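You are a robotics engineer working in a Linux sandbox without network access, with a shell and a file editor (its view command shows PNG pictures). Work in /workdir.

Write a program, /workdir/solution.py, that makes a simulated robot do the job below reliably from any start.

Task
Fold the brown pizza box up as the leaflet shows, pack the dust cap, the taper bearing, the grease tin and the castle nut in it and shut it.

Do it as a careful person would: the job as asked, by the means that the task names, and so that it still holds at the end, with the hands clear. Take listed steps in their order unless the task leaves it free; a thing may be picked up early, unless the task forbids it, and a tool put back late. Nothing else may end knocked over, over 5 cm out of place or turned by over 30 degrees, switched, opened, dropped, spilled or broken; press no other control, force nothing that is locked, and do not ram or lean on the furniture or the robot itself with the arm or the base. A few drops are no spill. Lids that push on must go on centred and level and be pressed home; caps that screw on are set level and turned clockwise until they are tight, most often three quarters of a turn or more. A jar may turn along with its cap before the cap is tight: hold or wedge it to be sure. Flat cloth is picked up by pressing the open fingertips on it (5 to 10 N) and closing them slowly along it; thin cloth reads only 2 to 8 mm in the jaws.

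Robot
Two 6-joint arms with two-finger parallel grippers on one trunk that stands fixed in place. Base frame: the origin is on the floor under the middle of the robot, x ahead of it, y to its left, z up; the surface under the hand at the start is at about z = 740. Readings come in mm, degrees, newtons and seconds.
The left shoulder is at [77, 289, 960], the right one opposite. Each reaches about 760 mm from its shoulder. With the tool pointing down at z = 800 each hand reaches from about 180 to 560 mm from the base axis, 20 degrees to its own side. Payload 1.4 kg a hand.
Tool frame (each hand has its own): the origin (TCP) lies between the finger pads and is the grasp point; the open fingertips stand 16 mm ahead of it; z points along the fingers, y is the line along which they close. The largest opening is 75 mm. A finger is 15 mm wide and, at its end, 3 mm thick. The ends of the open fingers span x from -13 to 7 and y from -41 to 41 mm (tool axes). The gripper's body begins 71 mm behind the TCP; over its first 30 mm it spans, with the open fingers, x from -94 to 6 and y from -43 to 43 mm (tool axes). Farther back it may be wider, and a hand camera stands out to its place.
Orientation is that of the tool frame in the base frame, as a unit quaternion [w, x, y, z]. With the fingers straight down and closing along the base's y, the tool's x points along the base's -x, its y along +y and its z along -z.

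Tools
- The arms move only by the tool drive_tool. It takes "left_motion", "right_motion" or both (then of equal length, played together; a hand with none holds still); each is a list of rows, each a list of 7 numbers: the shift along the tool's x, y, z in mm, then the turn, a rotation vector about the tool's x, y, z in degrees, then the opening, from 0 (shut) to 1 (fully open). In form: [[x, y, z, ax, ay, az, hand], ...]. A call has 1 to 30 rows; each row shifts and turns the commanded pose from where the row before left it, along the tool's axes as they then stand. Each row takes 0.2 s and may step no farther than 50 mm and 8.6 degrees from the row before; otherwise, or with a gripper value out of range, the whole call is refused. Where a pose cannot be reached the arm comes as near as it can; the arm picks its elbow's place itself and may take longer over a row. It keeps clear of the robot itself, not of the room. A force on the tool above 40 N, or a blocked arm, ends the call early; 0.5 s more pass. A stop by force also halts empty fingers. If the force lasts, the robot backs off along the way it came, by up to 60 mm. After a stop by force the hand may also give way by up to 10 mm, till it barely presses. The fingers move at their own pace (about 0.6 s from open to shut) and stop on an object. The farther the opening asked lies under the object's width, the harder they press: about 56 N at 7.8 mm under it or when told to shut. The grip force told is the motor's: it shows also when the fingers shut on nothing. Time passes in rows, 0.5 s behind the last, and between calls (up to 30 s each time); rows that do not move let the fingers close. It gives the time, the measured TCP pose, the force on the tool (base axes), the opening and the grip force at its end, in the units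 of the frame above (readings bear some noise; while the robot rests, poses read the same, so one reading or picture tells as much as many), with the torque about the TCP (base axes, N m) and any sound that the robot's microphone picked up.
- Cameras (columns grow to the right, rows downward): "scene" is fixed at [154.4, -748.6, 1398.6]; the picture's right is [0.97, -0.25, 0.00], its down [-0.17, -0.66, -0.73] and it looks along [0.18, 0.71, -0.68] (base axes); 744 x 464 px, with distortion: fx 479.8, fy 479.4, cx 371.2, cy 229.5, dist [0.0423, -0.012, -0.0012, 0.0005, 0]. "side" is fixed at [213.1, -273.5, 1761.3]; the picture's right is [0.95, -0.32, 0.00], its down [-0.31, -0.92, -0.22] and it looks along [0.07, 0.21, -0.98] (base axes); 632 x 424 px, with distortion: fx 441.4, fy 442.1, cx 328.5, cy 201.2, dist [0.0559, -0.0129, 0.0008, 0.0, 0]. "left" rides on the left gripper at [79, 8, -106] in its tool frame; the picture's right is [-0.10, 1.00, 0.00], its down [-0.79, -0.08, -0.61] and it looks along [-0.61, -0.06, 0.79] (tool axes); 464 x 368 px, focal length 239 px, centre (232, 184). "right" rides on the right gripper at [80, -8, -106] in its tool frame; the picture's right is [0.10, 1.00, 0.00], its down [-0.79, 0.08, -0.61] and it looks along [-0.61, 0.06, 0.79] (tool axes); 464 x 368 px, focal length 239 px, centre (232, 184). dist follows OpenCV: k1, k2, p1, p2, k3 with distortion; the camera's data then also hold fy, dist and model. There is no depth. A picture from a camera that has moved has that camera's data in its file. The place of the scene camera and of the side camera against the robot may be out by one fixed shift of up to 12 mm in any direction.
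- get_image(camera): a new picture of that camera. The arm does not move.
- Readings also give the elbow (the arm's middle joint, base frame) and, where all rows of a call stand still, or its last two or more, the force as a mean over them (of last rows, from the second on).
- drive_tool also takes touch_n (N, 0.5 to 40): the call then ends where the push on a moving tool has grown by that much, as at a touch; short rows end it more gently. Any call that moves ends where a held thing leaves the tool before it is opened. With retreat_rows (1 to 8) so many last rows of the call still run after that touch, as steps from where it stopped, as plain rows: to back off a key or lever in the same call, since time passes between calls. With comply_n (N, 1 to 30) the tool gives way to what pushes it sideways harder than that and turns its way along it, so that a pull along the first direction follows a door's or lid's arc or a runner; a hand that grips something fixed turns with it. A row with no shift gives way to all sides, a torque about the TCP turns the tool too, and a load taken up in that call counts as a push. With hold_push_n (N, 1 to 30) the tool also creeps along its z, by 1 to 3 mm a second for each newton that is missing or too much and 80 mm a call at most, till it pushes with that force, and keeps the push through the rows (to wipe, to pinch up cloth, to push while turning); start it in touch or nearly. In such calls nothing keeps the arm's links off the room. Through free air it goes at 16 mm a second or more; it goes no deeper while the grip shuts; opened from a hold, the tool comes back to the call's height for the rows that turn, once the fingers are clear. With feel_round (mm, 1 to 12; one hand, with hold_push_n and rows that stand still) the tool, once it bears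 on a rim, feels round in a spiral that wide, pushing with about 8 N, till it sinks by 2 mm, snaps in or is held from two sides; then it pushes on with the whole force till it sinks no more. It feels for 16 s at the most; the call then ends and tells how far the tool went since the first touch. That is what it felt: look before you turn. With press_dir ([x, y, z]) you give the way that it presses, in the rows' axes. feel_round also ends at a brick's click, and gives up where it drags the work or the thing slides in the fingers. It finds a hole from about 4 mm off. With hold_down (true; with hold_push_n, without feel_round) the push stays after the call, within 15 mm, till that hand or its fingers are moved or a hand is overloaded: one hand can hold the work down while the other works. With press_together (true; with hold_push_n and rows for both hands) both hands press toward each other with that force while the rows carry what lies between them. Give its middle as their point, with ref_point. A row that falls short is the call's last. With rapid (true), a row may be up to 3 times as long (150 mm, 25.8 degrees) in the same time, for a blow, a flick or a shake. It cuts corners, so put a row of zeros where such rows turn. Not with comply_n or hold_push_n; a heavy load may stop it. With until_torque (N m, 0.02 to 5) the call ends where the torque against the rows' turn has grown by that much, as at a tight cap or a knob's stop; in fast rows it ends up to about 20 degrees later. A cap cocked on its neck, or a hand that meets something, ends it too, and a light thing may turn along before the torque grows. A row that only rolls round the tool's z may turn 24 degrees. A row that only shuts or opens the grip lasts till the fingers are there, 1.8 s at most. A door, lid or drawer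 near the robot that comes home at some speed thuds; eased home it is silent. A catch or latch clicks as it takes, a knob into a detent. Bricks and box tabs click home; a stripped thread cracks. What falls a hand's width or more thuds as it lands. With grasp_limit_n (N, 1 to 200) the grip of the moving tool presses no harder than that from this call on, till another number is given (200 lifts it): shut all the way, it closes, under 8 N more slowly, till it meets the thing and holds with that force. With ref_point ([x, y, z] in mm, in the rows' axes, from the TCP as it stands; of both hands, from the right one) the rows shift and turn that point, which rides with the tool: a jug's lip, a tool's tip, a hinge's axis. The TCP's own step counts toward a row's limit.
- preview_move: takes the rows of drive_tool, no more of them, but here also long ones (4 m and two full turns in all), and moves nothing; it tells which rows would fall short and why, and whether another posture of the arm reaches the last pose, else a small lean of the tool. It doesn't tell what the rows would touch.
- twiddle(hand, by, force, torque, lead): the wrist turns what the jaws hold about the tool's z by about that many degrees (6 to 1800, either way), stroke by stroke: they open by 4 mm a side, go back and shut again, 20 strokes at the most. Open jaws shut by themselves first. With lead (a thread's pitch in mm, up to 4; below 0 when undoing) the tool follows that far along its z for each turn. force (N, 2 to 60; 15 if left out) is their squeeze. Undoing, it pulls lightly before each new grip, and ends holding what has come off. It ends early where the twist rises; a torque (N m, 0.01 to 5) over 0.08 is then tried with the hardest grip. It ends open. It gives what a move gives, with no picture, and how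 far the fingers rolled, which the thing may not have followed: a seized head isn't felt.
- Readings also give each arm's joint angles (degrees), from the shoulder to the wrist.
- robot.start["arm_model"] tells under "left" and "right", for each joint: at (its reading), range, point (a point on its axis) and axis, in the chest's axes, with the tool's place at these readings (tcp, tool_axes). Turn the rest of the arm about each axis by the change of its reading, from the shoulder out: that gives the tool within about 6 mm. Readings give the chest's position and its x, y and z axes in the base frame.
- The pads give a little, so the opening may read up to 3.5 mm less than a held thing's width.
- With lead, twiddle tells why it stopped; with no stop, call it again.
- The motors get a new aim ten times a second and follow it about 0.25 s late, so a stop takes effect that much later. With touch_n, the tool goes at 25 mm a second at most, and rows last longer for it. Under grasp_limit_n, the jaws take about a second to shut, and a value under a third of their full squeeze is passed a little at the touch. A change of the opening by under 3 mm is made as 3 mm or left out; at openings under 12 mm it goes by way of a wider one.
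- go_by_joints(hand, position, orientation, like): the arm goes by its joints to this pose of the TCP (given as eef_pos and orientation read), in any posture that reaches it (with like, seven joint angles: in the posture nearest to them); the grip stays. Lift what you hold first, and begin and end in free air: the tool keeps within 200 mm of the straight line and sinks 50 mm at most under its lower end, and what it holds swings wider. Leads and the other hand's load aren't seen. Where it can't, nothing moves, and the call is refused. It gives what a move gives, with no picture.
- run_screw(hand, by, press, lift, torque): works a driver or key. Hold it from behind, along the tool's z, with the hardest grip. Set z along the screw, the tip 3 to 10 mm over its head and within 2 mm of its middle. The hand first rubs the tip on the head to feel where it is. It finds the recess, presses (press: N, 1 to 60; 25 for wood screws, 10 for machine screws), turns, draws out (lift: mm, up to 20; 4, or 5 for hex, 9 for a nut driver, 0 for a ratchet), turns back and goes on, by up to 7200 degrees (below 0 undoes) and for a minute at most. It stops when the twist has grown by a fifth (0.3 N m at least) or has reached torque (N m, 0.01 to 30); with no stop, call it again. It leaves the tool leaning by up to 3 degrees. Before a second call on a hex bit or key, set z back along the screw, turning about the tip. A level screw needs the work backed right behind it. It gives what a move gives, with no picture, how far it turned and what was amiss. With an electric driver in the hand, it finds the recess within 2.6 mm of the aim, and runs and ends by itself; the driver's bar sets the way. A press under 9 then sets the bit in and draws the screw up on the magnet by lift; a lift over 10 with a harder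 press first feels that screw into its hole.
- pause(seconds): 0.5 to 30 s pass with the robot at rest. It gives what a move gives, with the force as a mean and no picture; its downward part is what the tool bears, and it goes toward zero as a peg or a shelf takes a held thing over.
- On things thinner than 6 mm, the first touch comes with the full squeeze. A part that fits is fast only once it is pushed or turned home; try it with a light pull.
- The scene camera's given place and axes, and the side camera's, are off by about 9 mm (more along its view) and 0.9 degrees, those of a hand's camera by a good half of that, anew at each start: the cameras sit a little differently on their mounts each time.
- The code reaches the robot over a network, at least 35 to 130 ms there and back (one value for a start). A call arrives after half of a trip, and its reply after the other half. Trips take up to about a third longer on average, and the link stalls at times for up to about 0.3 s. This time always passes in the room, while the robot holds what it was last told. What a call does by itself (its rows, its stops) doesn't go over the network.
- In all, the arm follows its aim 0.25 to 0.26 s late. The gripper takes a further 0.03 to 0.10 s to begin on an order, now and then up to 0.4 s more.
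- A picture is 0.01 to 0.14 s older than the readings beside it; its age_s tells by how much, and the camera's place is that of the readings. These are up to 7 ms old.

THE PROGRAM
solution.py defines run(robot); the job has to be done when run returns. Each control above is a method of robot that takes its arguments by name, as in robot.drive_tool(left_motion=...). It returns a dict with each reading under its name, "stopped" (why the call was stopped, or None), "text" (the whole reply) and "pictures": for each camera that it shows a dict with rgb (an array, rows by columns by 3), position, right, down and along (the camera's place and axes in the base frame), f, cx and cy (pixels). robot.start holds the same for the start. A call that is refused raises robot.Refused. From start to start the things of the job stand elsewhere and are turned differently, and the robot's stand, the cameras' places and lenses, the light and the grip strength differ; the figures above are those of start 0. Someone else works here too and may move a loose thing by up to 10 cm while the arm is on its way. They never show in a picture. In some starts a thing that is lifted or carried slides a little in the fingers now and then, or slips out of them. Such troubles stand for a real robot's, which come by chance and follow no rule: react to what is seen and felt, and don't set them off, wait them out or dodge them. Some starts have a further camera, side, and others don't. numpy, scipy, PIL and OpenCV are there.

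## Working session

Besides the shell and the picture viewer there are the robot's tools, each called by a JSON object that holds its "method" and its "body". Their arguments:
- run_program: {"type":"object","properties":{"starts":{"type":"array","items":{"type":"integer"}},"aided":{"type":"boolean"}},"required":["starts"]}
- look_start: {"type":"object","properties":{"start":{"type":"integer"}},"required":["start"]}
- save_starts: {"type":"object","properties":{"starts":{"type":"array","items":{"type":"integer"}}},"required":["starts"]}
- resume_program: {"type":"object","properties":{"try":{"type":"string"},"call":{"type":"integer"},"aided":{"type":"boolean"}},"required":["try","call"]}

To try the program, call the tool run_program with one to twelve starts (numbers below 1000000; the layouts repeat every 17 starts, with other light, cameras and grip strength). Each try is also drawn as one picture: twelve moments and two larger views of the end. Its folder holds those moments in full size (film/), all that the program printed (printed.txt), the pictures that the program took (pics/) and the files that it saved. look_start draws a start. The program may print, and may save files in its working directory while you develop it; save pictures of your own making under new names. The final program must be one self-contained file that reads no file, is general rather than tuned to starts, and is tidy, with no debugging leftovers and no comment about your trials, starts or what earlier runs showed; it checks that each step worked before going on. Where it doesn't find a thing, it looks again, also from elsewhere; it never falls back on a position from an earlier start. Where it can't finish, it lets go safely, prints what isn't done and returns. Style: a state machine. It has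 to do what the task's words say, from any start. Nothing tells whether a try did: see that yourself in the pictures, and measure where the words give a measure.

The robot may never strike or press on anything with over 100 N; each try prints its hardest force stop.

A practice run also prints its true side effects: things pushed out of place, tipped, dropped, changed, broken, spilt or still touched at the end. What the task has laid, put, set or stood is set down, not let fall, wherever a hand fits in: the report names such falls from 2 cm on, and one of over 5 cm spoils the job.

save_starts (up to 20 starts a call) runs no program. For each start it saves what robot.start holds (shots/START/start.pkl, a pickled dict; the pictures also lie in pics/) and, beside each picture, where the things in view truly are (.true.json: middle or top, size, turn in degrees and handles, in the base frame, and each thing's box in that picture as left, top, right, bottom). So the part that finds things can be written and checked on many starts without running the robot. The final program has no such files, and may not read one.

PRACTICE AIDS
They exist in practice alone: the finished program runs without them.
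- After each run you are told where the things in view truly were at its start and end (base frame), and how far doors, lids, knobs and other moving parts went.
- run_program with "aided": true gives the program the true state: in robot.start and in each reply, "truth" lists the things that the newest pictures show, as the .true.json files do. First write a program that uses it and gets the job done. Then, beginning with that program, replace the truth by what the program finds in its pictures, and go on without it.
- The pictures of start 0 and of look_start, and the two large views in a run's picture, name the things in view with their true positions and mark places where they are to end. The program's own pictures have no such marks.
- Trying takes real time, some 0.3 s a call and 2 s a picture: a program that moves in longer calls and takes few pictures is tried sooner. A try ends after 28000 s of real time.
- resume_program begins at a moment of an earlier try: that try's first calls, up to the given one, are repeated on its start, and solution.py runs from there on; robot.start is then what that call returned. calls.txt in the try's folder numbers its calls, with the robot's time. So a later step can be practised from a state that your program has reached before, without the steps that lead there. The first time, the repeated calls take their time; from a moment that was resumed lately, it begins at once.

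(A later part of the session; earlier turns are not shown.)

```bash
cd /workdir; ls; ls w; wc -l w/*.py
```

```text
old
pics
runs
shots
solution.py
start0
w
__pycache__
cal1.pkl
cal1.py
cal2.pkl
cal2.py
cal3.pkl
cal3.py
cal4.py
cal5.py
cal7.pkl
core.py
dev.py
dry.py
ex.py
exp.py
fg.py
job.py
k.pkl
kfit.py
kfit2.py
kin.py
lay.py
leaf.png
lib0.py
lib1.py
m_scene0.png
m_scene1.png
m_side0.png
m_side1.png
o.png
ortho.py
ov.py
reach.py
room.py
scan.py
scan2.py
shape.py
sight.py
test_look.py
tips.py
top.py
    51 w/cal1.py
    35 w/cal2.py
    10 w/cal3.py
    29 w/cal4.py
    14 w/cal5.py
   327 w/core.py
    91 w/dev.py
    65 w/dry.py
    46 w/ex.py
    63 w/exp.py
    18 w/fg.py
   797 w/job.py
    11 w/kfit.py
    22 w/kfit2.py
    37 w/kin.py
    17 w/lay.py
    36 w/lib0.py
    89 w/lib1.py
    23 w/ortho.py
    22 w/ov.py
    21 w/reach.py
   290 w/room.py
    27 w/scan.py
    31 w/scan2.py
   151 w/shape.py
   331 w/sight.py
    24 w/test_look.py
    26 w/tips.py
    13 w/top.py
  2717 total
```

```bash
cd /workdir; cat w/core.py
```

```text
import re
from collections import Counter

import numpy as np
import cv2
from scipy import ndimage
from scipy.spatial import cKDTree
from scipy.spatial.transform import Rotation

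# ---------------------------------------------------------------- geometry

UP = np.array([0.0, 0.0, 1.0])
LEVEL = np.array([1.0, 1.0, 0.0])


def sin(degrees):
    return np.sin(np.radians(degrees))


def cos(degrees):
    return np.cos(np.radians(degrees))


def tan(degrees):
    return np.tan(np.radians(degrees))


def vec(*values):
    return np.array(values, float)


def norm(v):
    return float(np.linalg.norm(v))


def unit(v):
    return np.asarray(v, float) / norm(v)


def limited(v, most):
    return v * min(1.0, most / max(norm(v), 1e-9))


def rotation(rotvec):
    """Matrix of a rotation vector given in degrees."""
    return cv2.Rodrigues(np.radians(np.asarray(rotvec, float)))[0]


def rotvec(matrix):
    skew = vec(matrix[2, 1] - matrix[1, 2], matrix[0, 2] - matrix[2, 0], matrix[1, 0] - matrix[0, 1]) / 2
    if np.trace(matrix) < 0:
        return np.degrees(Rotation.from_matrix(matrix).as_rotvec())
    return skew * np.degrees(np.arctan2(norm(skew), (np.trace(matrix) - 1) / 2)) / max(norm(skew), 1e-12)


def axes(z, x):
    """Tool axes with the fingers along z and the camera side towards x."""
    z = unit(z)
    y = unit(np.cross(z, x))
    return np.column_stack([np.cross(y, z), y, z])


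def wrap(degrees):
    return (degrees + 180.0) % 360.0 - 180.0


def camera_pose(shot):
    return np.array(shot["position"], float), axes(shot["along"], shot["right"])


class Trouble(Exception):
    """A step has not gone as planned."""


class Hopeless(Trouble):
    """A step has failed too often to be tried again."""


# -------------------------------------------------------------------- arms

JOINTS = [0, 1, 3, 4, 5, 6]
JOINT_STIFFNESS = vec(250, 380, 240, 22, 14.5, 11)  # N m per radian
TIP = vec(0, 0, 16)
OPEN = 75.0
TABLE = 740.0
NO_FORCE = np.zeros(3)
GIVE = vec(0, 0, 2.5)  # the readings lie this much too low once the fingertips bear on something
PLATFORM_FRONT, PLATFORM_LOW, PLATFORM_TOP = 170.0, 800.0, 860.0  # the slab that the arms stand on

# Shapes in the tool's axes, from the fingertips; a ball is x, y, z and a radius. A finger's y counts from its pad.
FINGER_HULL = np.array([(6, 0, 0), (6, 3, 0), (-5, 0, 0), (-5, 3, 0), (6, 0, -74), (6, 28, -74), (-94, 0, -74), (-94, 24, -74)])
PALM_HULL = np.array([(x, y, z) for x in (-94, 2) for y in (-42, 42) for z in (-83, -110)])
FINGER_BALLS = np.array([(0, 1.5, -5, 6), (-6, 3, -20, 11), (-8, 8, -42, 13), (-34, 8, -48, 14), (-8, 12, -62, 14),
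                         (-44, 12, -64, 14), (-78, 12, -74, 14)])
HAND_BALLS = np.array([(x, y, z, 12) for x in (-82, -44, -6) for y in (-40, 0, 40) for z in (-81, -108)]
                      + [(85, 0, -131, 22), (40, 0, -136, 12), (-44, 0, -146, 34), (-44, 0, -181, 38)], float)
CARGO_BALLS = np.array([(x, y, -10, 11) for x, y in ((0, 0), (17, 0), (-17, 0))], float)


def both_fingers(shape, opening):
    shape = shape + np.eye(shape.shape[1])[1] * opening / 2
    return shape, shape * (1 - 2 * np.eye(shape.shape[1])[1])


class Way:
    """A waypoint: the point between the fingertips, tool axes, opening in mm, the force to exert,
    and the pace in mm per row at which it is approached."""

    def __init__(self, tip, turn, grip, force=NO_FORCE, pace=None):
        self.tip, self.turn, self.pace = np.array(tip, float), turn, pace
        self.grip, self.force = float(grip), np.array(force, float)

    def but(self, shift=0.0, **changes):
        values = dict(tip=self.tip + shift, turn=self.turn, grip=self.grip, force=self.force)
        return Way(**{**values, **changes})

    def towards(self, other, share):
        turn = self.turn @ rotation(rotvec(self.turn.T @ other.turn) * share)
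        mix = lambda a, b: a + (b - a) * share
        return Way(mix(self.tip, other.tip), turn, mix(self.grip, other.grip), mix(self.force, other.force))


class Arm:
    """One arm: its kinematics, the errors of its readings, and its springy joints."""

    def __init__(self, start, name):
        model, chest = start["arm_model"][name], np.array(start["chest position"])
        self.name, self.side, self.holds = name, 1 if name == "left" else -1, None
        self.zero = np.array(model["at"])[JOINTS]
        self.limits = np.array(model["range"])[JOINTS]
        self.points = np.array(model["point"])[JOINTS] + chest
        self.hinges = np.array([unit(axis) for axis in np.array(model["axis"])[JOINTS]])
        self.tcp = np.array(model["tcp"]) + chest
        left, _, right = np.linalg.svd(np.array(model["tool_axes"]).T)
        self.tool = left @ right
        self.errors = np.zeros(18)  # joint offsets, shift and turn of the shoulder, shift and turn of the camera
        self.read(start)
        (tcp, turn), (eye, facing) = self.reading, camera_pose(start["pictures"][name])
        self.mount = (eye - tcp) @ turn - TIP, turn.T @ facing
        self.settle(min(self.width, OPEN))

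    def forward(self, joints):
        """TCP, tool axes, and a point and the direction of each joint's axis."""
        turn, shift, points, hinges = np.eye(3), np.zeros(3), [], []
        for point, hinge, angle in zip(self.points, self.hinges, joints - self.zero):
            points.append(turn @ point + shift)
            hinges.append(turn @ hinge)
            step = rotation(hinge * angle)
            shift = turn @ (point - step @ point) + shift
            turn = turn @ step
        return turn @ self.tcp + shift, turn @ self.tool, np.array(points), np.array(hinges)

    def inverse(self, tcp, turn, joints, margin=0.0, rounds=60):
        for _ in range(rounds):
            at, held, points, hinges = self.forward(joints)
            miss = np.r_[tcp - at, 200 * np.radians(rotvec(turn @ held.T))]
            if norm(miss) < 0.03:
                break
            jacobian = np.vstack([np.cross(hinges, at - points).T, 200 * hinges.T])
            step = np.degrees(jacobian.T @ np.linalg.solve(jacobian @ jacobian.T + 25 * np.eye(6), miss))
            joints = joints + step * min(1.0, 15 / np.abs(step).max())
            joints = np.clip(joints, self.limits[:, 0] + margin, self.limits[:, 1] - margin)
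        return joints, norm(miss)

    def true_pose(self, joints, errors=None):
        """Where the fingertips truly are at these joint readings."""
        errors = self.errors if errors is None else errors
        tcp, turn = self.forward(joints + errors[:6])[:2]
        base, shoulder = rotation(errors[9:12]), self.points[0]
        return base @ (tcp + turn @ TIP - shoulder) + shoulder + errors[6:9] + GIVE, base @ turn

    def camera(self, joints, errors=None):
        """Where the hand's camera truly is at these joint readings."""
        errors = self.errors if errors is None else errors
        tip, turn = self.true_pose(joints, errors)
        return tip - GIVE + turn @ (self.mount[0] + errors[12:15]), turn @ rotation(errors[15:18]) @ self.mount[1]

    def joints_for(self, way, near):
        """The joint readings at which the fingertips are truly at a waypoint, and by how much they miss."""
        base, shoulder = rotation(self.errors[9:12]), self.points[0]
        turn = base.T @ way.turn
        tcp = base.T @ (way.tip - GIVE - self.errors[6:9] - shoulder) + shoulder - turn @ TIP
        joints, miss = self.inverse(tcp, turn, near + self.errors[:6], margin=-10)
        return joints - self.errors[:6], miss

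    def tip_jacobian(self, joints):
        tcp, turn, points, hinges = self.forward(joints)
        return np.cross(hinges, tcp + turn @ TIP - points).T / 1000

    def stiffness(self):
        """Stiffness at the fingertips, in N per mm."""
        jacobian = self.tip_jacobian(self.aim_joints)
        return np.linalg.inv(jacobian @ np.diag(1 / JOINT_STIFFNESS) @ jacobian.T) / 1000

    def read(self, reply):
        w, x, y, z = reply[self.name + "_orientation"]
        self.reading = np.array(reply[self.name + "_eef_pos"]), Rotation.from_quat([x, y, z, w]).as_matrix()
        self.joints = self.inverse(*self.reading, np.array(reply[self.name + "_joint angles"])[JOINTS], -10, 4)[0]
        self.width = reply[self.name + "_width"]
        self.squeeze = reply[self.name + "_finger_force"]
        self.load = np.array(reply[self.name + "_contact_force"])

    def settle(self, grip):
        """Take the measured pose as the commanded one."""
        self.command, self.aim_joints = self.reading, self.joints
        self.aim = Way(*self.true_pose(self.joints), grip)

    @property
    def now(self):
        return Way(*self.true_pose(self.joints), self.width)

    def leeway(self, ways):
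        """The least margin along waypoints: to the joints' limits in degrees, and to the robot's platform."""
        joints, least = self.aim_joints * vec(1, 1, 1, 1, 1, 0), 99.0
        for way in ways:
            joints, miss = self.joints_for(way, joints)
            x, _, z = (way.tip + HAND_BALLS[:, :3] @ way.turn.T).T
            gaps = np.hypot(np.maximum(0, x - PLATFORM_FRONT), z - np.clip(z, PLATFORM_LOW, PLATFORM_TOP))
            least = min(least, *(joints - self.limits[:, 0] - 2), *(self.limits[:, 1] - joints - 2), 99 - 100 * miss,
                        *(gaps - HAND_BALLS[:, 3]) / 3, *(z - HAND_BALLS[:, 3] - TABLE) / 1.5)
        return least

    def balls(self, way, near):
        """Balls that enclose the fingers, the hand, the wrist and the forearm at a waypoint, and the joints there."""
        joints = self.joints_for(way, near)[0]
        tcp, turn, points, _ = self.forward(joints + self.errors[:6])
        outward = unit(np.cross(turn[:, 2], np.cross(points[4] - points[5], turn[:, 2])))
        motor = points[4] + 28 * outward
        forearm = (np.vstack([np.linspace(points[2], points[3], 6), (points[3] + motor) / 2, motor]) - tcp) @ turn - TIP
        balls = np.vstack([*both_fingers(FINGER_BALLS, self.width if self.holds else way.grip), HAND_BALLS,
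                           np.c_[forearm, np.full(8, 40)], CARGO_BALLS[:3 * bool(self.holds)]])
        return np.c_[way.tip + balls[:, :3] @ way.turn.T, balls[:, 3]], joints

    def swing(self, start, end):
        """Waypoints from start to end along which the joints move evenly and the fingertips do not sink."""
        first = self.joints_for(start, self.aim_joints)[0]
        last = self.joints_for(end, first * vec(1, 1, 1, 1, 1, 0))[0]
        count, ways = 1 + int(max(np.abs(last - first).max() / 14, norm(end.tip - start.tip) / 30)), []
        for share in np.arange(1, count) / count:
            tip, turn = self.true_pose(first + share * (last - first))
            tip[2] = max(tip[2], min(start.tip[2], end.tip[2]))
            ways.append(start.towards(end, share).but(tip=tip, turn=turn))
        return ways + [end]

    def reaches(self, way):
        return self.leeway([way]) > 3

    def solve(self, way, near):
        """Joint readings at a waypoint, and the joint command that exerts its force there."""
        joints, miss = self.joints_for(way, near)
        loaded = joints + np.degrees(self.tip_jacobian(joints).T @ way.force / JOINT_STIFFNESS)
        if miss > 1 or (loaded < self.limits[:, 0] + 1).any() or (loaded > self.limits[:, 1] - 1).any():
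            raise Trouble(f"the {self.name} hand cannot reach {way.tip.round()}")
        return joints, loaded


class Body:
    """Moves both arms along waypoints."""

    def __init__(self, robot):
        self.robot = robot
        self.arms = [Arm(robot.start, name) for name in ("left", "right")]
        self.reply = robot.start
        self.clicks = 0

    def other(self, arm):
        return self.arms[arm is self.arms[0]]

    def take(self, reply):
        self.reply = reply
        for arm in self.arms:
            arm.read(reply)
        return reply

    def plan(self, paths, mm, degrees):
        """Rows for each arm with the waypoint that each leads to, and the aim that stands after the last."""
        state = {arm: (arm.aim, arm.aim_joints, arm.command) for arm in paths}
        rows = []
        for index in range(max(map(len, paths.values()))):
            legs = {arm: (state[arm][0], path[min(index, len(path) - 1)]) for arm, path in paths.items()}
            count = max(max(norm(b.tip - a.tip) / (b.pace or mm), norm(rotvec(a.turn.T @ b.turn)) / degrees,
                            norm(b.force - a.force) / 5) for a, b in legs.values())
            count = max(1, int(np.ceil(count - 0.01)))
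            for step in range(1, count + 1):
                goals = {}
                for arm, (a, b) in legs.items():
                    way = a.towards(b, step / count)
                    joints, loaded = arm.solve(way, state[arm][1])
                    goals[arm] = way, joints, arm.forward(loaded)[:2]
                moves = {arm: (goals[arm][2][0] - state[arm][2][0], rotvec(state[arm][2][1].T @ goals[arm][2][1]))
                         for arm in paths}
                parts = 1 + int(max(max(norm(shift) / 48, norm(turn) / 8.4) for shift, turn in moves.values()))
                for part in range(parts):
                    row = {"waypoint": index}
                    for arm, (shift, turn) in moves.items():
                        held = state[arm][2][1] @ rotation(turn * part / parts)
                        grip = np.clip(goals[arm][0].grip / OPEN, 0, 1)
                        row[arm] = [float(x) for x in (*held.T @ shift / parts, *turn / parts, grip)]
                    rows.append(row)
                state = goals
        return rows, state

    def move(self, paths, mm=30, degrees=7, **options):
        """Play the paths (arm: waypoints) together. A stop raises Trouble."""
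        rows, state = self.plan(paths, mm, degrees)
        for first in range(0, len(rows), 30):
            motions = {arm.name + "_motion": [row[arm] for row in rows[first:first + 30]] for arm in paths}
            reply = self.take(self.robot.drive_tool(**motions, **options))
            self.clicks += reply["text"].count("click")
            if reply["stopped"] or "out of reach" in reply["text"]:
                for arm in paths:
                    arm.settle(min(arm.width, OPEN))
                slip = re.search(r"row (\d+).*left the tool", reply["stopped"] or "")
                if slip and not any(arm.holds for arm in paths):
                    index = rows[first + int(slip.group(1)) - 1]["waypoint"]
                    rest = {arm: path[min(index, len(path) - 1):] for arm, path in paths.items()}
                    return self.move(rest, mm, degrees, **options)
                raise Trouble(reply["stopped"] or [l for l in reply["text"].split("\n") if "reach" in l][0])
        for arm in paths:
            arm.aim, arm.aim_joints, arm.command = state[arm]

    def correction(self, arm, gain=0.7, level=False):
        """The added force that would bring the fingertips to their aim; if level, without any push down."""
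        miss, stiffness = arm.aim.tip - arm.now.tip, arm.stiffness()
        if level:
            return limited(gain * np.r_[np.linalg.solve(np.linalg.inv(stiffness)[:2, :2], miss[:2]), 0], 5)
        return limited(gain * stiffness @ miss, 4)
```

```bash
cd /workdir; sed -n 1,400p w/job.py
```

```text
from room import *

# ---------------------------------------------------------------- handwork

FRONTWARD, REARWARD, NEARWARD = (0, -1, 0), (0, 1, 0), (-1, 0, 0)
SIDES = {"near": -1, "far": 1}
WALL = 51.0
FLEX = 0.5  # mm by which the readings run ahead of the fingertips for each newton asked for
SIDE_MOMENT = 215.0  # N mm that it takes to fold a side
SET_SHARE, SET_FROM = 0.64, 15.0  # a crease keeps this share of what it was bent beyond this angle


def toe(turn):
    """How far the lowest corner of a fingertip lies below its middle."""
    return 5.5 * abs(turn[2, 0])


def settled(peak):
    """The angle to which a crease springs back."""
    return max(0.0, min(SET_SHARE * (peak - SET_FROM), 0.58 * peak))


def slope(angle):
    return vec(cos(angle), sin(angle))


def hinge_of_lid(back):
    return vec(89, 1.5) + WALL * slope(back)


class Hands(Worker):
    """The single pieces of work. Each begins and ends with the hands free, unless it says otherwise."""

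    BEARING = 8.0  # N of upward load from which the fingers count as bearing on something

    # ---- holding the blank down
    def pin(self, arm, way, push):
        way = way.but(UP * toe(way.turn))
        self.travel(arm, way.but(UP * 12))
        self.go(arm, way, way.but(force=-5 * UP), way.but(force=-5 * UP), mm=5)
        self.expect(abs(arm.now.tip[2] - way.tip[2]) < 9, "the holding fingers have not landed on the card")
        landed = way.but(tip=arm.now.tip, force=-push * UP)
        self.go(arm, landed, landed)
        self.pinned = arm, arm.now.tip

    def unpin(self, height=70):
        arm, _ = self.pinned
        free = arm.aim.but(tip=arm.now.tip, force=NO_FORCE)
        self.go(arm, free, free.but(UP * 15), free.but(UP * height, pace=30), mm=8)

    def dwell(self):
        """Give a bent crease time to take its set."""
        self.body.take(self.robot.pause(seconds=4))

    def drift(self):
        """How far the blank has slid since it was pinned."""
        arm, tip = self.pinned
        return (arm.now.tip - tip - FLEX * arm.aim.force) * LEVEL

    def braced(self, arm, ways):
        """Follow waypoints relative to the pinned blank, with the holding hand taking up the push."""
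        holder, _ = self.pinned
        path = [way.but(self.drift(), pace=way.pace) for way in ways]
        brace = [holder.aim.but(force=holder.aim.force * UP - 0.6 * way.force * LEVEL) for way in ways]
        self.body.move({arm: path, holder: brace}, mm=10)

    def ease_back(self, arm, ways):
        """Go back along waypoints while the force dies away."""
        holder, force = self.pinned[0], arm.aim.force
        shares = np.linspace(1, 0, len(ways) + 1)[1:] ** 2
        self.body.move({arm: [way.but(self.drift(), force=force * share) for way, share in zip(ways, shares)],
                        holder: [holder.aim.but(force=holder.aim.force * vec(share, share, 1)) for share in shares]}, mm=12)

    def drag(self, goal):
        """Slide the blank under two fingertips until it lies like goal."""
        obstacles, turn = self.obstacles(box=False), rotation(UP * wrap(goal.yaw - self.box.yaw))

        def ends(choice):
            arm, spot, heading, lean = choice
            start = Way(self.at(*spot, CARD), self.leaning(heading, lean), OPEN)
            return start, Way(goal.point(vec(*spot, CARD + toe(start.turn))), turn @ start.turn, OPEN)

        def merit(choice):
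            start, end = ends(choice)
            ways = [start.but(UP * 70), *(start.towards(end, share) for share in (0, 0.5, 1))]
            return min(3 * choice[0].leeway(ways), self.gap(choice[0], ways, obstacles), 25) - choice[3] / 10

        flat = max(self.box.angles.values()) < 30
        choice = max(((arm, (0, v), (-toward, end, 0), lean) for lean in (0, 25) for toward in (0, 1, 3)
                      for arm, end, v in ((self.front, -1, 30 if flat else -10), (self.rear, 1, 60 if flat else 10))), key=merit)
        arm, (start, end) = choice[0], ends(choice)
        self.park(self.body.other(arm))
        self.worked()
        self.pin(arm, start, 10)
        end = end.but(turn @ (arm.now.tip - start.tip - UP * toe(start.turn)), force=arm.aim.force)
        self.box = self.box.changed(dict(zip(("x", "y"), goal.centre - self.box.centre), yaw=goal.yaw - self.box.yaw))
        self.go(arm, end, mm=12, degrees=3)
        for _ in range(6):
            if norm((end.tip - arm.now.tip)[:2]) < 4:
                break
            self.go(arm, end.but(force=arm.aim.force + self.body.correction(arm, gain=0.9, level=True)))
        self.unpin()

    # ---- the sides
    def prise(self, roll=21):
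        """Straddle the near crease, pinch the flap's edge against the fingertip on the blank, and roll it up."""
        arm, crease = self.front, self.at(-84, -55)
        outward, side = self.box.direction(NEARWARD), self.box.direction(FRONTWARD)

        def way(inset, height, tilt, span, push=0.0, grip=None):
            tip = crease - inset * outward + height * UP + (outward * cos(tilt) + UP * sin(tilt)) * span / 2
            return Way(tip, axes(outward * sin(tilt) - UP * cos(tilt), side), span if grip is None else grip, -push * UP)

        def edge(angle, tilt, inset):
            """The flap's edge as seen from the inner fingertip: along the jaws, and up the fingers."""
            far, high = inset + WALL * cos(angle) + CARD / 2 * sin(angle), WALL * sin(angle) - CARD / 2 * (1 + cos(angle))
            return far * cos(tilt) + high * sin(tilt), high * cos(tilt) - far * sin(tilt)

        def inset_now():
            now = arm.now
            return (crease - now.tip + now.turn[:, 1] * np.sign(now.turn[:, 1] @ outward) * now.grip / 2) @ outward

        inset, tilt, angle = 20.0, -2.5, 0.0
        span = edge(angle, tilt, inset)[0]
        wide = min(OPEN, span + 3)
        self.travel(arm, way(inset, 14, tilt, wide))
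        self.worked({"near": 7})
        self.go(arm, way(inset, 8, tilt, wide), way(inset, CARD, tilt, wide), *[way(inset, CARD, tilt, wide, 6)] * 2,
                *[way(inset, CARD, tilt, wide, 20)] * 2, mm=10)
        self.go(arm, *[way(inset, CARD, tilt, span, 20, 0)] * 4, grasp_limit_n=15)
        self.trace(arm, "closed", inset_now())
        inset = inset_now()
        depth, path = edge(angle, tilt, inset)[1], []
        for tilt in np.arange(tilt + 3, roll + 1, 3):
            while edge(angle, tilt, inset)[1] < depth:
                angle += 0.25
            path.append(way(inset, CARD, tilt, edge(angle, tilt, inset)[0], 24, 0))
        self.go(arm, *path)
        self.trace(arm, "r", inset_now())
        inset, wide = inset_now() + 2, min(OPEN, arm.width + 14)
        arm.aim = arm.aim.but(grip=wide)
        self.go(arm, *[way(inset, 4, tilt, wide)] * 3, way(inset, WALL * sin(angle) + 20, tilt / 2, wide), mm=20)

    def bend(self, name, peak, tilt=7):
        """Push the pad of the outer finger against a side's edge and carry the side over until it is bent to peak."""
        arm, s, angle = self.front, SIDES[name], self.box.angles[name]
        outward, crease = self.box.direction((s, 0, 0)), self.at(84 * s, -20, CARD / 2)
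        turn = self.leaning(FRONTWARD, 39, (s, 0, 0), tilt)
        across = turn[:, 1] * np.sign(turn[:, 1] @ outward)
        along = lambda a: outward * cos(a) + UP * sin(a)
        room = WALL * sin(angle) + CARD / 2
        first_depth, preload = min(12.0, room), np.interp(angle, (10, 25, 55), (10, 7, 0))

        def corner(a, back=0.0):
            """The lowest corner of the outer fingertip, from the crease."""
            face, depth = max(a, 90 - tilt), np.interp(a, (60, 95), (first_depth, 11))
            return WALL * along(a) - depth * along(face) + (CARD / 2 * sin(a) + back) * along(face - 90)

        def way(a, back=0.0):
            grip = np.interp(a, (60, 110), (OPEN, 36))
            moment = SIDE_MOMENT * min(1.0, (a - angle) / (SET_FROM + angle / SET_SHARE - angle))
            lift = 1.2 * moment / norm(corner(a)) + np.interp(a, (125, 145), (0, 13))
            force = lift * along(a + 90) - np.interp(a, (50, 80), (preload, 0)) * along(a)
            return Way(crease + corner(a, back) + UP * toe(turn) - across * grip / 2, turn, grip,
                       NO_FORCE if back else force, 2.5 if a < 45 else 7)

        self.travel(arm, Way(self.at(100 * s, -40, 85), self.leaning(FRONTWARD, 39), OPEN))
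        self.pin(self.rear, Way(self.at(-10 * s, 45, CARD), self.leaning(REARWARD, 39), 70), 24)
        self.travel(arm, way(angle, 6).but(UP * 5))
        self.worked({name: settled(peak), f"{name} front ear": -20, f"{name} back ear": -20})
        self.go(arm, way(angle, 6).but(pace=2))
        self.braced(arm, [way(angle).but(force=way(angle).force * share - 3 * UP * (room < 10)) for share in (0.3, 0.6, 1, 1)])
        offset = (arm.now.tip - self.drift() - way(angle).tip) * (preload > 3)
        reached = angle if offset @ outward < -22 else self.follow(arm, way, angle, peak, offset)
        self.dwell()
        self.trace(arm, 'peak', reached)
        rest = max(SET_SHARE * (reached - SET_FROM), angle)
        if reached < 60:
            self.ease_back(arm, [way(reached, 10).but(UP * 10)] * 2)
        else:
            self.ease_back(arm, [way(a) for a in np.linspace(reached, rest - 10, 6)[1:]] + [way(rest - 10, 6).but(UP * 3)])
        self.go(arm, arm.aim.but(self.box.direction((0, -50, 50))))
        self.unpin()

    def follow(self, arm, way, start, peak, offset):
        """Drive the fingertips along way(angle) until they are measured at peak; gives the angle reached."""
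        angles = np.arange(start - 10, peak + 20, 1.0)
        track = np.array([way(a).tip for a in angles])
        arm.aim, reached = arm.aim.but(offset * LEVEL), start
        for _ in range(26):
            at = arm.now.tip - self.drift() - offset * np.interp(reached, (60, 130), (1, 0.7))
            nearest = np.linalg.norm(track - at, axis=1).argmin()
            stray = at - track[nearest]
            if norm(stray) > 16:
                break
            reached = angles[nearest]
            if reached > peak - 2.5:
                break
            step = min(peak - reached, np.interp(reached, (10, 60, 115, 135), (7, 15, 15, 5)))
            shift = arm.aim.tip - self.drift() - track[nearest] - limited(0.5 * stray, 3) * (reached > 60)
            self.braced(arm, [way(a).but(limited(shift, 25), pace=way(a).pace) for a in (reached + step / 2, reached + step)])
        return reached

    def heave(self, arm, hold, pivot, outward, peak, share):
        """Take a standing wall by its faces and tip the blank up about the crease of the pinned flap."""
        self.travel(arm, hold, clear=80)
        self.go(arm, *[hold.but(grip=0)] * 3, grasp_limit_n=25)
        self.expect(arm.width > 0.8, "the side is not in the jaws")
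        hold, axis = arm.now.but(grip=0), np.cross(UP, self.box.direction(outward))

        def way(a):
            tip = pivot + rotation(axis * a) @ (hold.tip - pivot)
            return Way(tip, rotation(axis * a * share) @ hold.turn, 0, 2 * sin(2 * a) * UP)

        while peak > 20 and not arm.reaches(way(peak)):
            peak -= 2
        self.go(arm, *[way(a) for a in np.linspace(0, peak, 13)[1:]])
        self.trace(arm, "heave", peak)
        rest = settled(peak) + 3
        self.go(arm, *[way(a) for a in np.linspace(peak, rest, 7)[1:]])
        self.unpin(45)
        self.go(arm, *[way(a) for a in np.linspace(rest, 0, 7)[1:]])
        free = way(0).but(grip=30)
        self.go(arm, free, free, free.but(UP * 45))

    def start_far_side(self):
        near = self.box.angles["near"]
        hold = Way(self.at(-85.5 - 24 * cos(near), -50, 26), self.leaning(FRONTWARD, 43, NEARWARD, 90 - near), 30)
        self.pin(self.rear, Way(self.at(104, 30, CARD), self.leaning(REARWARD, 39), 0), 22)
        self.worked({"far": 20})
        self.heave(self.front, hold, self.at(85.5, 0, 1.5), (1, 0, 0), 46, 0.75)

    # ---- ears, wings and flap
    def twist(self, arm, frame, holds, start, peak, squeeze=30, run_up=36, clear=70):
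        """Take a flap by its faces, turn it from start to peak, and leave it at its rest.

        frame(angle, phase) gives a point on the crease, the crease's direction and the flap's. Each of the holds to
        choose from is: a distance along the crease, one along the flap, the fingers' lean, and the camera's side."""
        obstacles = self.obstacles(box=False)

        def way(a, hold, phase="held", grip=0.0):
            (point, crease, along), (shift, radius, lean, facing) = frame(a, phase), hold
            turn = axes(-crease * cos(lean) - along * sin(lean), facing * (along * cos(lean) - crease * sin(lean)))
            return Way(point + shift * crease + radius * along, turn, grip)

        def back(way):
            return way.but(-run_up * way.turn[:, 2])

        def merit(choice):
            hold, lead = choice
            ways = [way(a, hold) for a in np.linspace(start + lead, peak, 6)]
            margin = min(arm.leeway([back(ways[0])] + ways), self.gap(arm, ways, obstacles), 12)
            return margin - holds.index(hold) / 3 - lead / 10, margin

        hold, lead = choice = max(((hold, lead) for hold in holds for lead in (0, 12, 24)), key=merit)
        if merit(choice)[1] < 1:
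            self.expect(peak - start > 110, f"the {arm.name} hand cannot turn that flap")
            half = start + 85
            self.twist(arm, frame, holds, start, half, squeeze, run_up, clear)
            return self.twist(arm, frame, holds, settled(half), peak, squeeze, run_up, clear)
        first = way(start + lead, hold, "free", 44).but(tip=way(start, hold, "free").tip)
        self.travel(arm, back(first), clear)
        self.go(arm, first, mm=12)
        self.go(arm, first.but(grip=12), *[way(start + lead, hold)] * 4, grasp_limit_n=squeeze)
        self.trace(arm, f"grip{choice}", merit(choice)[1])
        self.expect(0.8 < arm.width < 6, "the flap is not in the jaws")
        self.go(arm, *[way(a, hold) for a in np.linspace(start + lead, peak, 19)[1:]])
        self.dwell()
        self.trace(arm, "peak", 0)
        rest = settled(peak) + 2
        free = way(rest, hold, "bent", grip=20)
        self.go(arm, *[way(a, hold, "bent") for a in np.linspace(peak, rest, 9)[1:]], free, free, back(free))

    def turn_ears(self, end, names, peak):
        """Turn the named ears at one end (-1 is the front) while the other hand holds the other end down."""
        arm = self.front if end < 0 else self.rear
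        holds = [(30, 34 + 4 * facing, lean, facing) for lean in (0, 12, -12, 24, -24) for facing in (1, -1)]
        self.pin(self.body.other(arm), Way(self.at(0, -125 * end, CARD), self.leaning((0, -end, 0), 39), 70), 18)
        for name in names:
            side, start = name.split()[0], self.box.angles[name]

            def frame(a, phase, s=SIDES[side], wall=self.box.angles[side]):
                tilt, u = (wall, 84) if phase == "free" else (90, 83)
                up, inward = vec(s * cos(tilt), 0, sin(tilt)), vec(-s * sin(tilt), 0, cos(tilt))
                return (self.at(s * u, 86 * end, 1.5), self.box.direction(up),
                        self.box.direction(vec(0, end, 0) * cos(a) + inward * sin(a)))

            self.worked({name: start})
            self.twist(arm, frame, holds, start, peak)
            self.worked({name: settled(peak), side: 90})
        self.unpin()

    def turn_wing(self, side, peak):
        """With the box held."""
        s, name, back, lid = SIDES[side], f"{side} wing", self.box.angles["back"], self.box.angles["lid"]
        start = self.box.angles[name]

        def frame(a, phase):
            up, inward = vec(0, *slope(back + lid)), vec(0, *slope(back + lid + 90))
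            return (self.at(79.5 * s, *hinge_of_lid(back)), self.box.direction(up),
                    self.box.direction(vec(s, 0, 0) * cos(a) + inward * sin(a)))

        self.worked({name: start, "back": back, "lid": lid})
        self.twist(self.rear, frame, [(129, 31, 16, -1), (130, 32, 8, -1), (127, 30, 26, -1), (126, 30, 32, 1)], start, peak,
                   45, 44, 22 + WALL * sin(back) + 212 * sin(back + lid))
        self.worked({name: settled(peak)})

    def turn_flap(self, peak):
        """With the box held. The lid is lowered meanwhile, so that the hand can turn far enough."""
        back, lid, start = (self.box.angles[name] for name in ("back", "lid", "flap"))
        low = min(back, 22 - lid)

        def frame(a, phase):
            lean = low if phase == "bent" else np.interp(a, (start + 10, peak), (back, low))
            return (self.at(0, *hinge_of_lid(lean) + 168 * slope(lean + lid)), self.box.direction(NEARWARD),
                    self.box.direction((0, *slope(lean + lid + a))))

        self.worked({"flap": start, "back": back, "lid": lid})
        self.twist(self.rear, frame, [(-10, 20, lean, -1) for lean in (70, 60, 80, 50)], start, peak, 45, 48,
                   22 + WALL * sin(back) + 212 * sin(back + lid))
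        self.worked({"flap": settled(peak), "back": low})

    # ---- the front
    def start_front(self):
        self.pin(self.front, Way(self.at(0, -124, CARD), self.leaning(FRONTWARD, 39), 0), 18)
        self.worked({"front": 16, "top": 0, "inner": 0})
        self.heave(self.rear, Way(self.at(-83, 30, 29), self.leaning(REARWARD, 35), 36), self.at(0, -89, 1.5), FRONTWARD, 42, 1.0)

    def roll_over(self):
        """Plough the front flaps up, then curl them over the ears between two fingertips and pinch them home."""
        arm, angles = self.front, self.box.angles
        wall, curl = angles["front"], angles["top"] + angles["inner"]
        heading = lambda a: vec(-cos(a), sin(a))

        def way(wall, curl, force=(0, 0)):
            face = wall + curl
            corner = vec(-89, 1.5) + WALL * heading(wall) + 7 * heading(wall + min(0.85 * curl, 100))
            inner = (corner + np.interp(face, (190, 235), (29, 39)) * heading(face)
                     + np.interp(face, (60, 170), (4, 1.5)) * heading(face - 90))
            span = inner - (vec(-89, 1.5) + 38 * heading(wall) + 1.5 * heading(wall - 90))
            tilt = np.clip(np.degrees(np.arctan2(span[1], span[0])), 0, np.interp(face, (30, 90), (45, 50)))
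            across = slope(tilt)
            if face < 50:
                inner = corner + 49 * heading(face) + 20 * slope(tilt - 90) - 5 * across
            grip = span @ across if face > 150 else np.interp(face, (60, 120), (0, 45))
            return Way(self.at(-8, *(inner - across * grip / 2)), self.held((0, *slope(tilt - 90)), NEARWARD), grip,
                       self.box.direction((0, *force)), 6)

        self.pin(self.rear, Way(self.at(0, 35, CARD), self.leaning(REARWARD, 39), 30), 22)
        behind = heading(wall + curl - 90) * 14 if wall + curl > 50 else (-32, 0)
        self.travel(arm, way(wall - 3, curl).but(self.box.direction((0, *behind))))
        self.worked({"front": 90, "top": 90, "inner": 90})
        stages = [[(12, 0), (25, 3, (1, 1)), (40, 10, (1, 1))], [(55, 22, (2, 1)), (70, 40, (3, 0))], [(85, 66, (3, -1))],
                  [(90, 90, (3, -2))], [(90, 115, (3, -2))], [(90, 135, (2, -2))], [(90, 155, (2, -1))]]
        for stage in stages:
            steps = [way(step[0], max(curl, step[1]), *step[2:]) for step in stage if step[0] > min(wall - 6, 89)]
            if steps:
                self.braced(arm, steps)
                self.trace(arm, f"{(arm.now.tip - arm.aim.tip).round()}", 0)
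        level = arm.now.tip * UP
        self.go(arm, *[way(90, a, (1, 2)).but(tip=way(90, a).tip * LEVEL + level, grip=0)
                       for a in (160, 170, 180, 180, 180, 180)], grasp_limit_n=40)
        self.trace(arm, "pinch", 0)
        self.rock()
        self.unpin()
        self.park(self.rear)

    def rock(self):
        """With the front wall pinched, tilt the jaws so that the inner one drags the tabs down into their slots."""
        def way(tilt, grip=0.0, push=8.0):
            down, across = slope(-90 - tilt), slope(-tilt)
            tip = vec(-90.5, 52) + 36 * down + (5 + 18 * sin(tilt)) * across
            return Way(self.at(-8, *tip), self.held((0, *down), NEARWARD), grip, -push * UP)

        self.go(self.front, *[way(tilt) for tilt in (0, 6, 12, 18, 24, 24, 24)], degrees=3)
        self.trace(self.front, "rock", 0)
        free = way(24, 44, 0)
        self.go(self.front, free, free, free.but(UP * 50), way(0, 44, 0).but(self.box.direction((0, -25, 60))))

    def seat(self):
        """Press on the wall top until its tabs click into the floor."""
        way = Way(self.at(0, -80, 56), self.held(-UP, FRONTWARD), 60)
        self.travel(self.front, way.but(UP * 4))
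        self.go(self.front, *[way.but(force=-push * UP) for push in (5, 10, 15, 20, 24, 28, 28, 28)])
        self.trace(self.front, "seat", 0)
        self.go(self.front, way, way.but(UP * 25))

    # ---- the back wall and the lid
    def box_grip(self, box):
        return Way(box.point(vec(-8, -85.7, 22)), axes(-UP, box.direction(NEARWARD)), 0)

    def take_box(self):
        """Take the folded front wall by its faces, and keep hold of it."""
        arm, way = self.front, self.box_grip(self.box)
        if not arm.holds:
            self.travel(arm, way.but(grip=36), clear=80)
            self.go(arm, *[way] * 3, grasp_limit_n=40)
            self.expect(5 < arm.width < 14, "the front wall is not in the jaws")
            arm.holds = "box"
```

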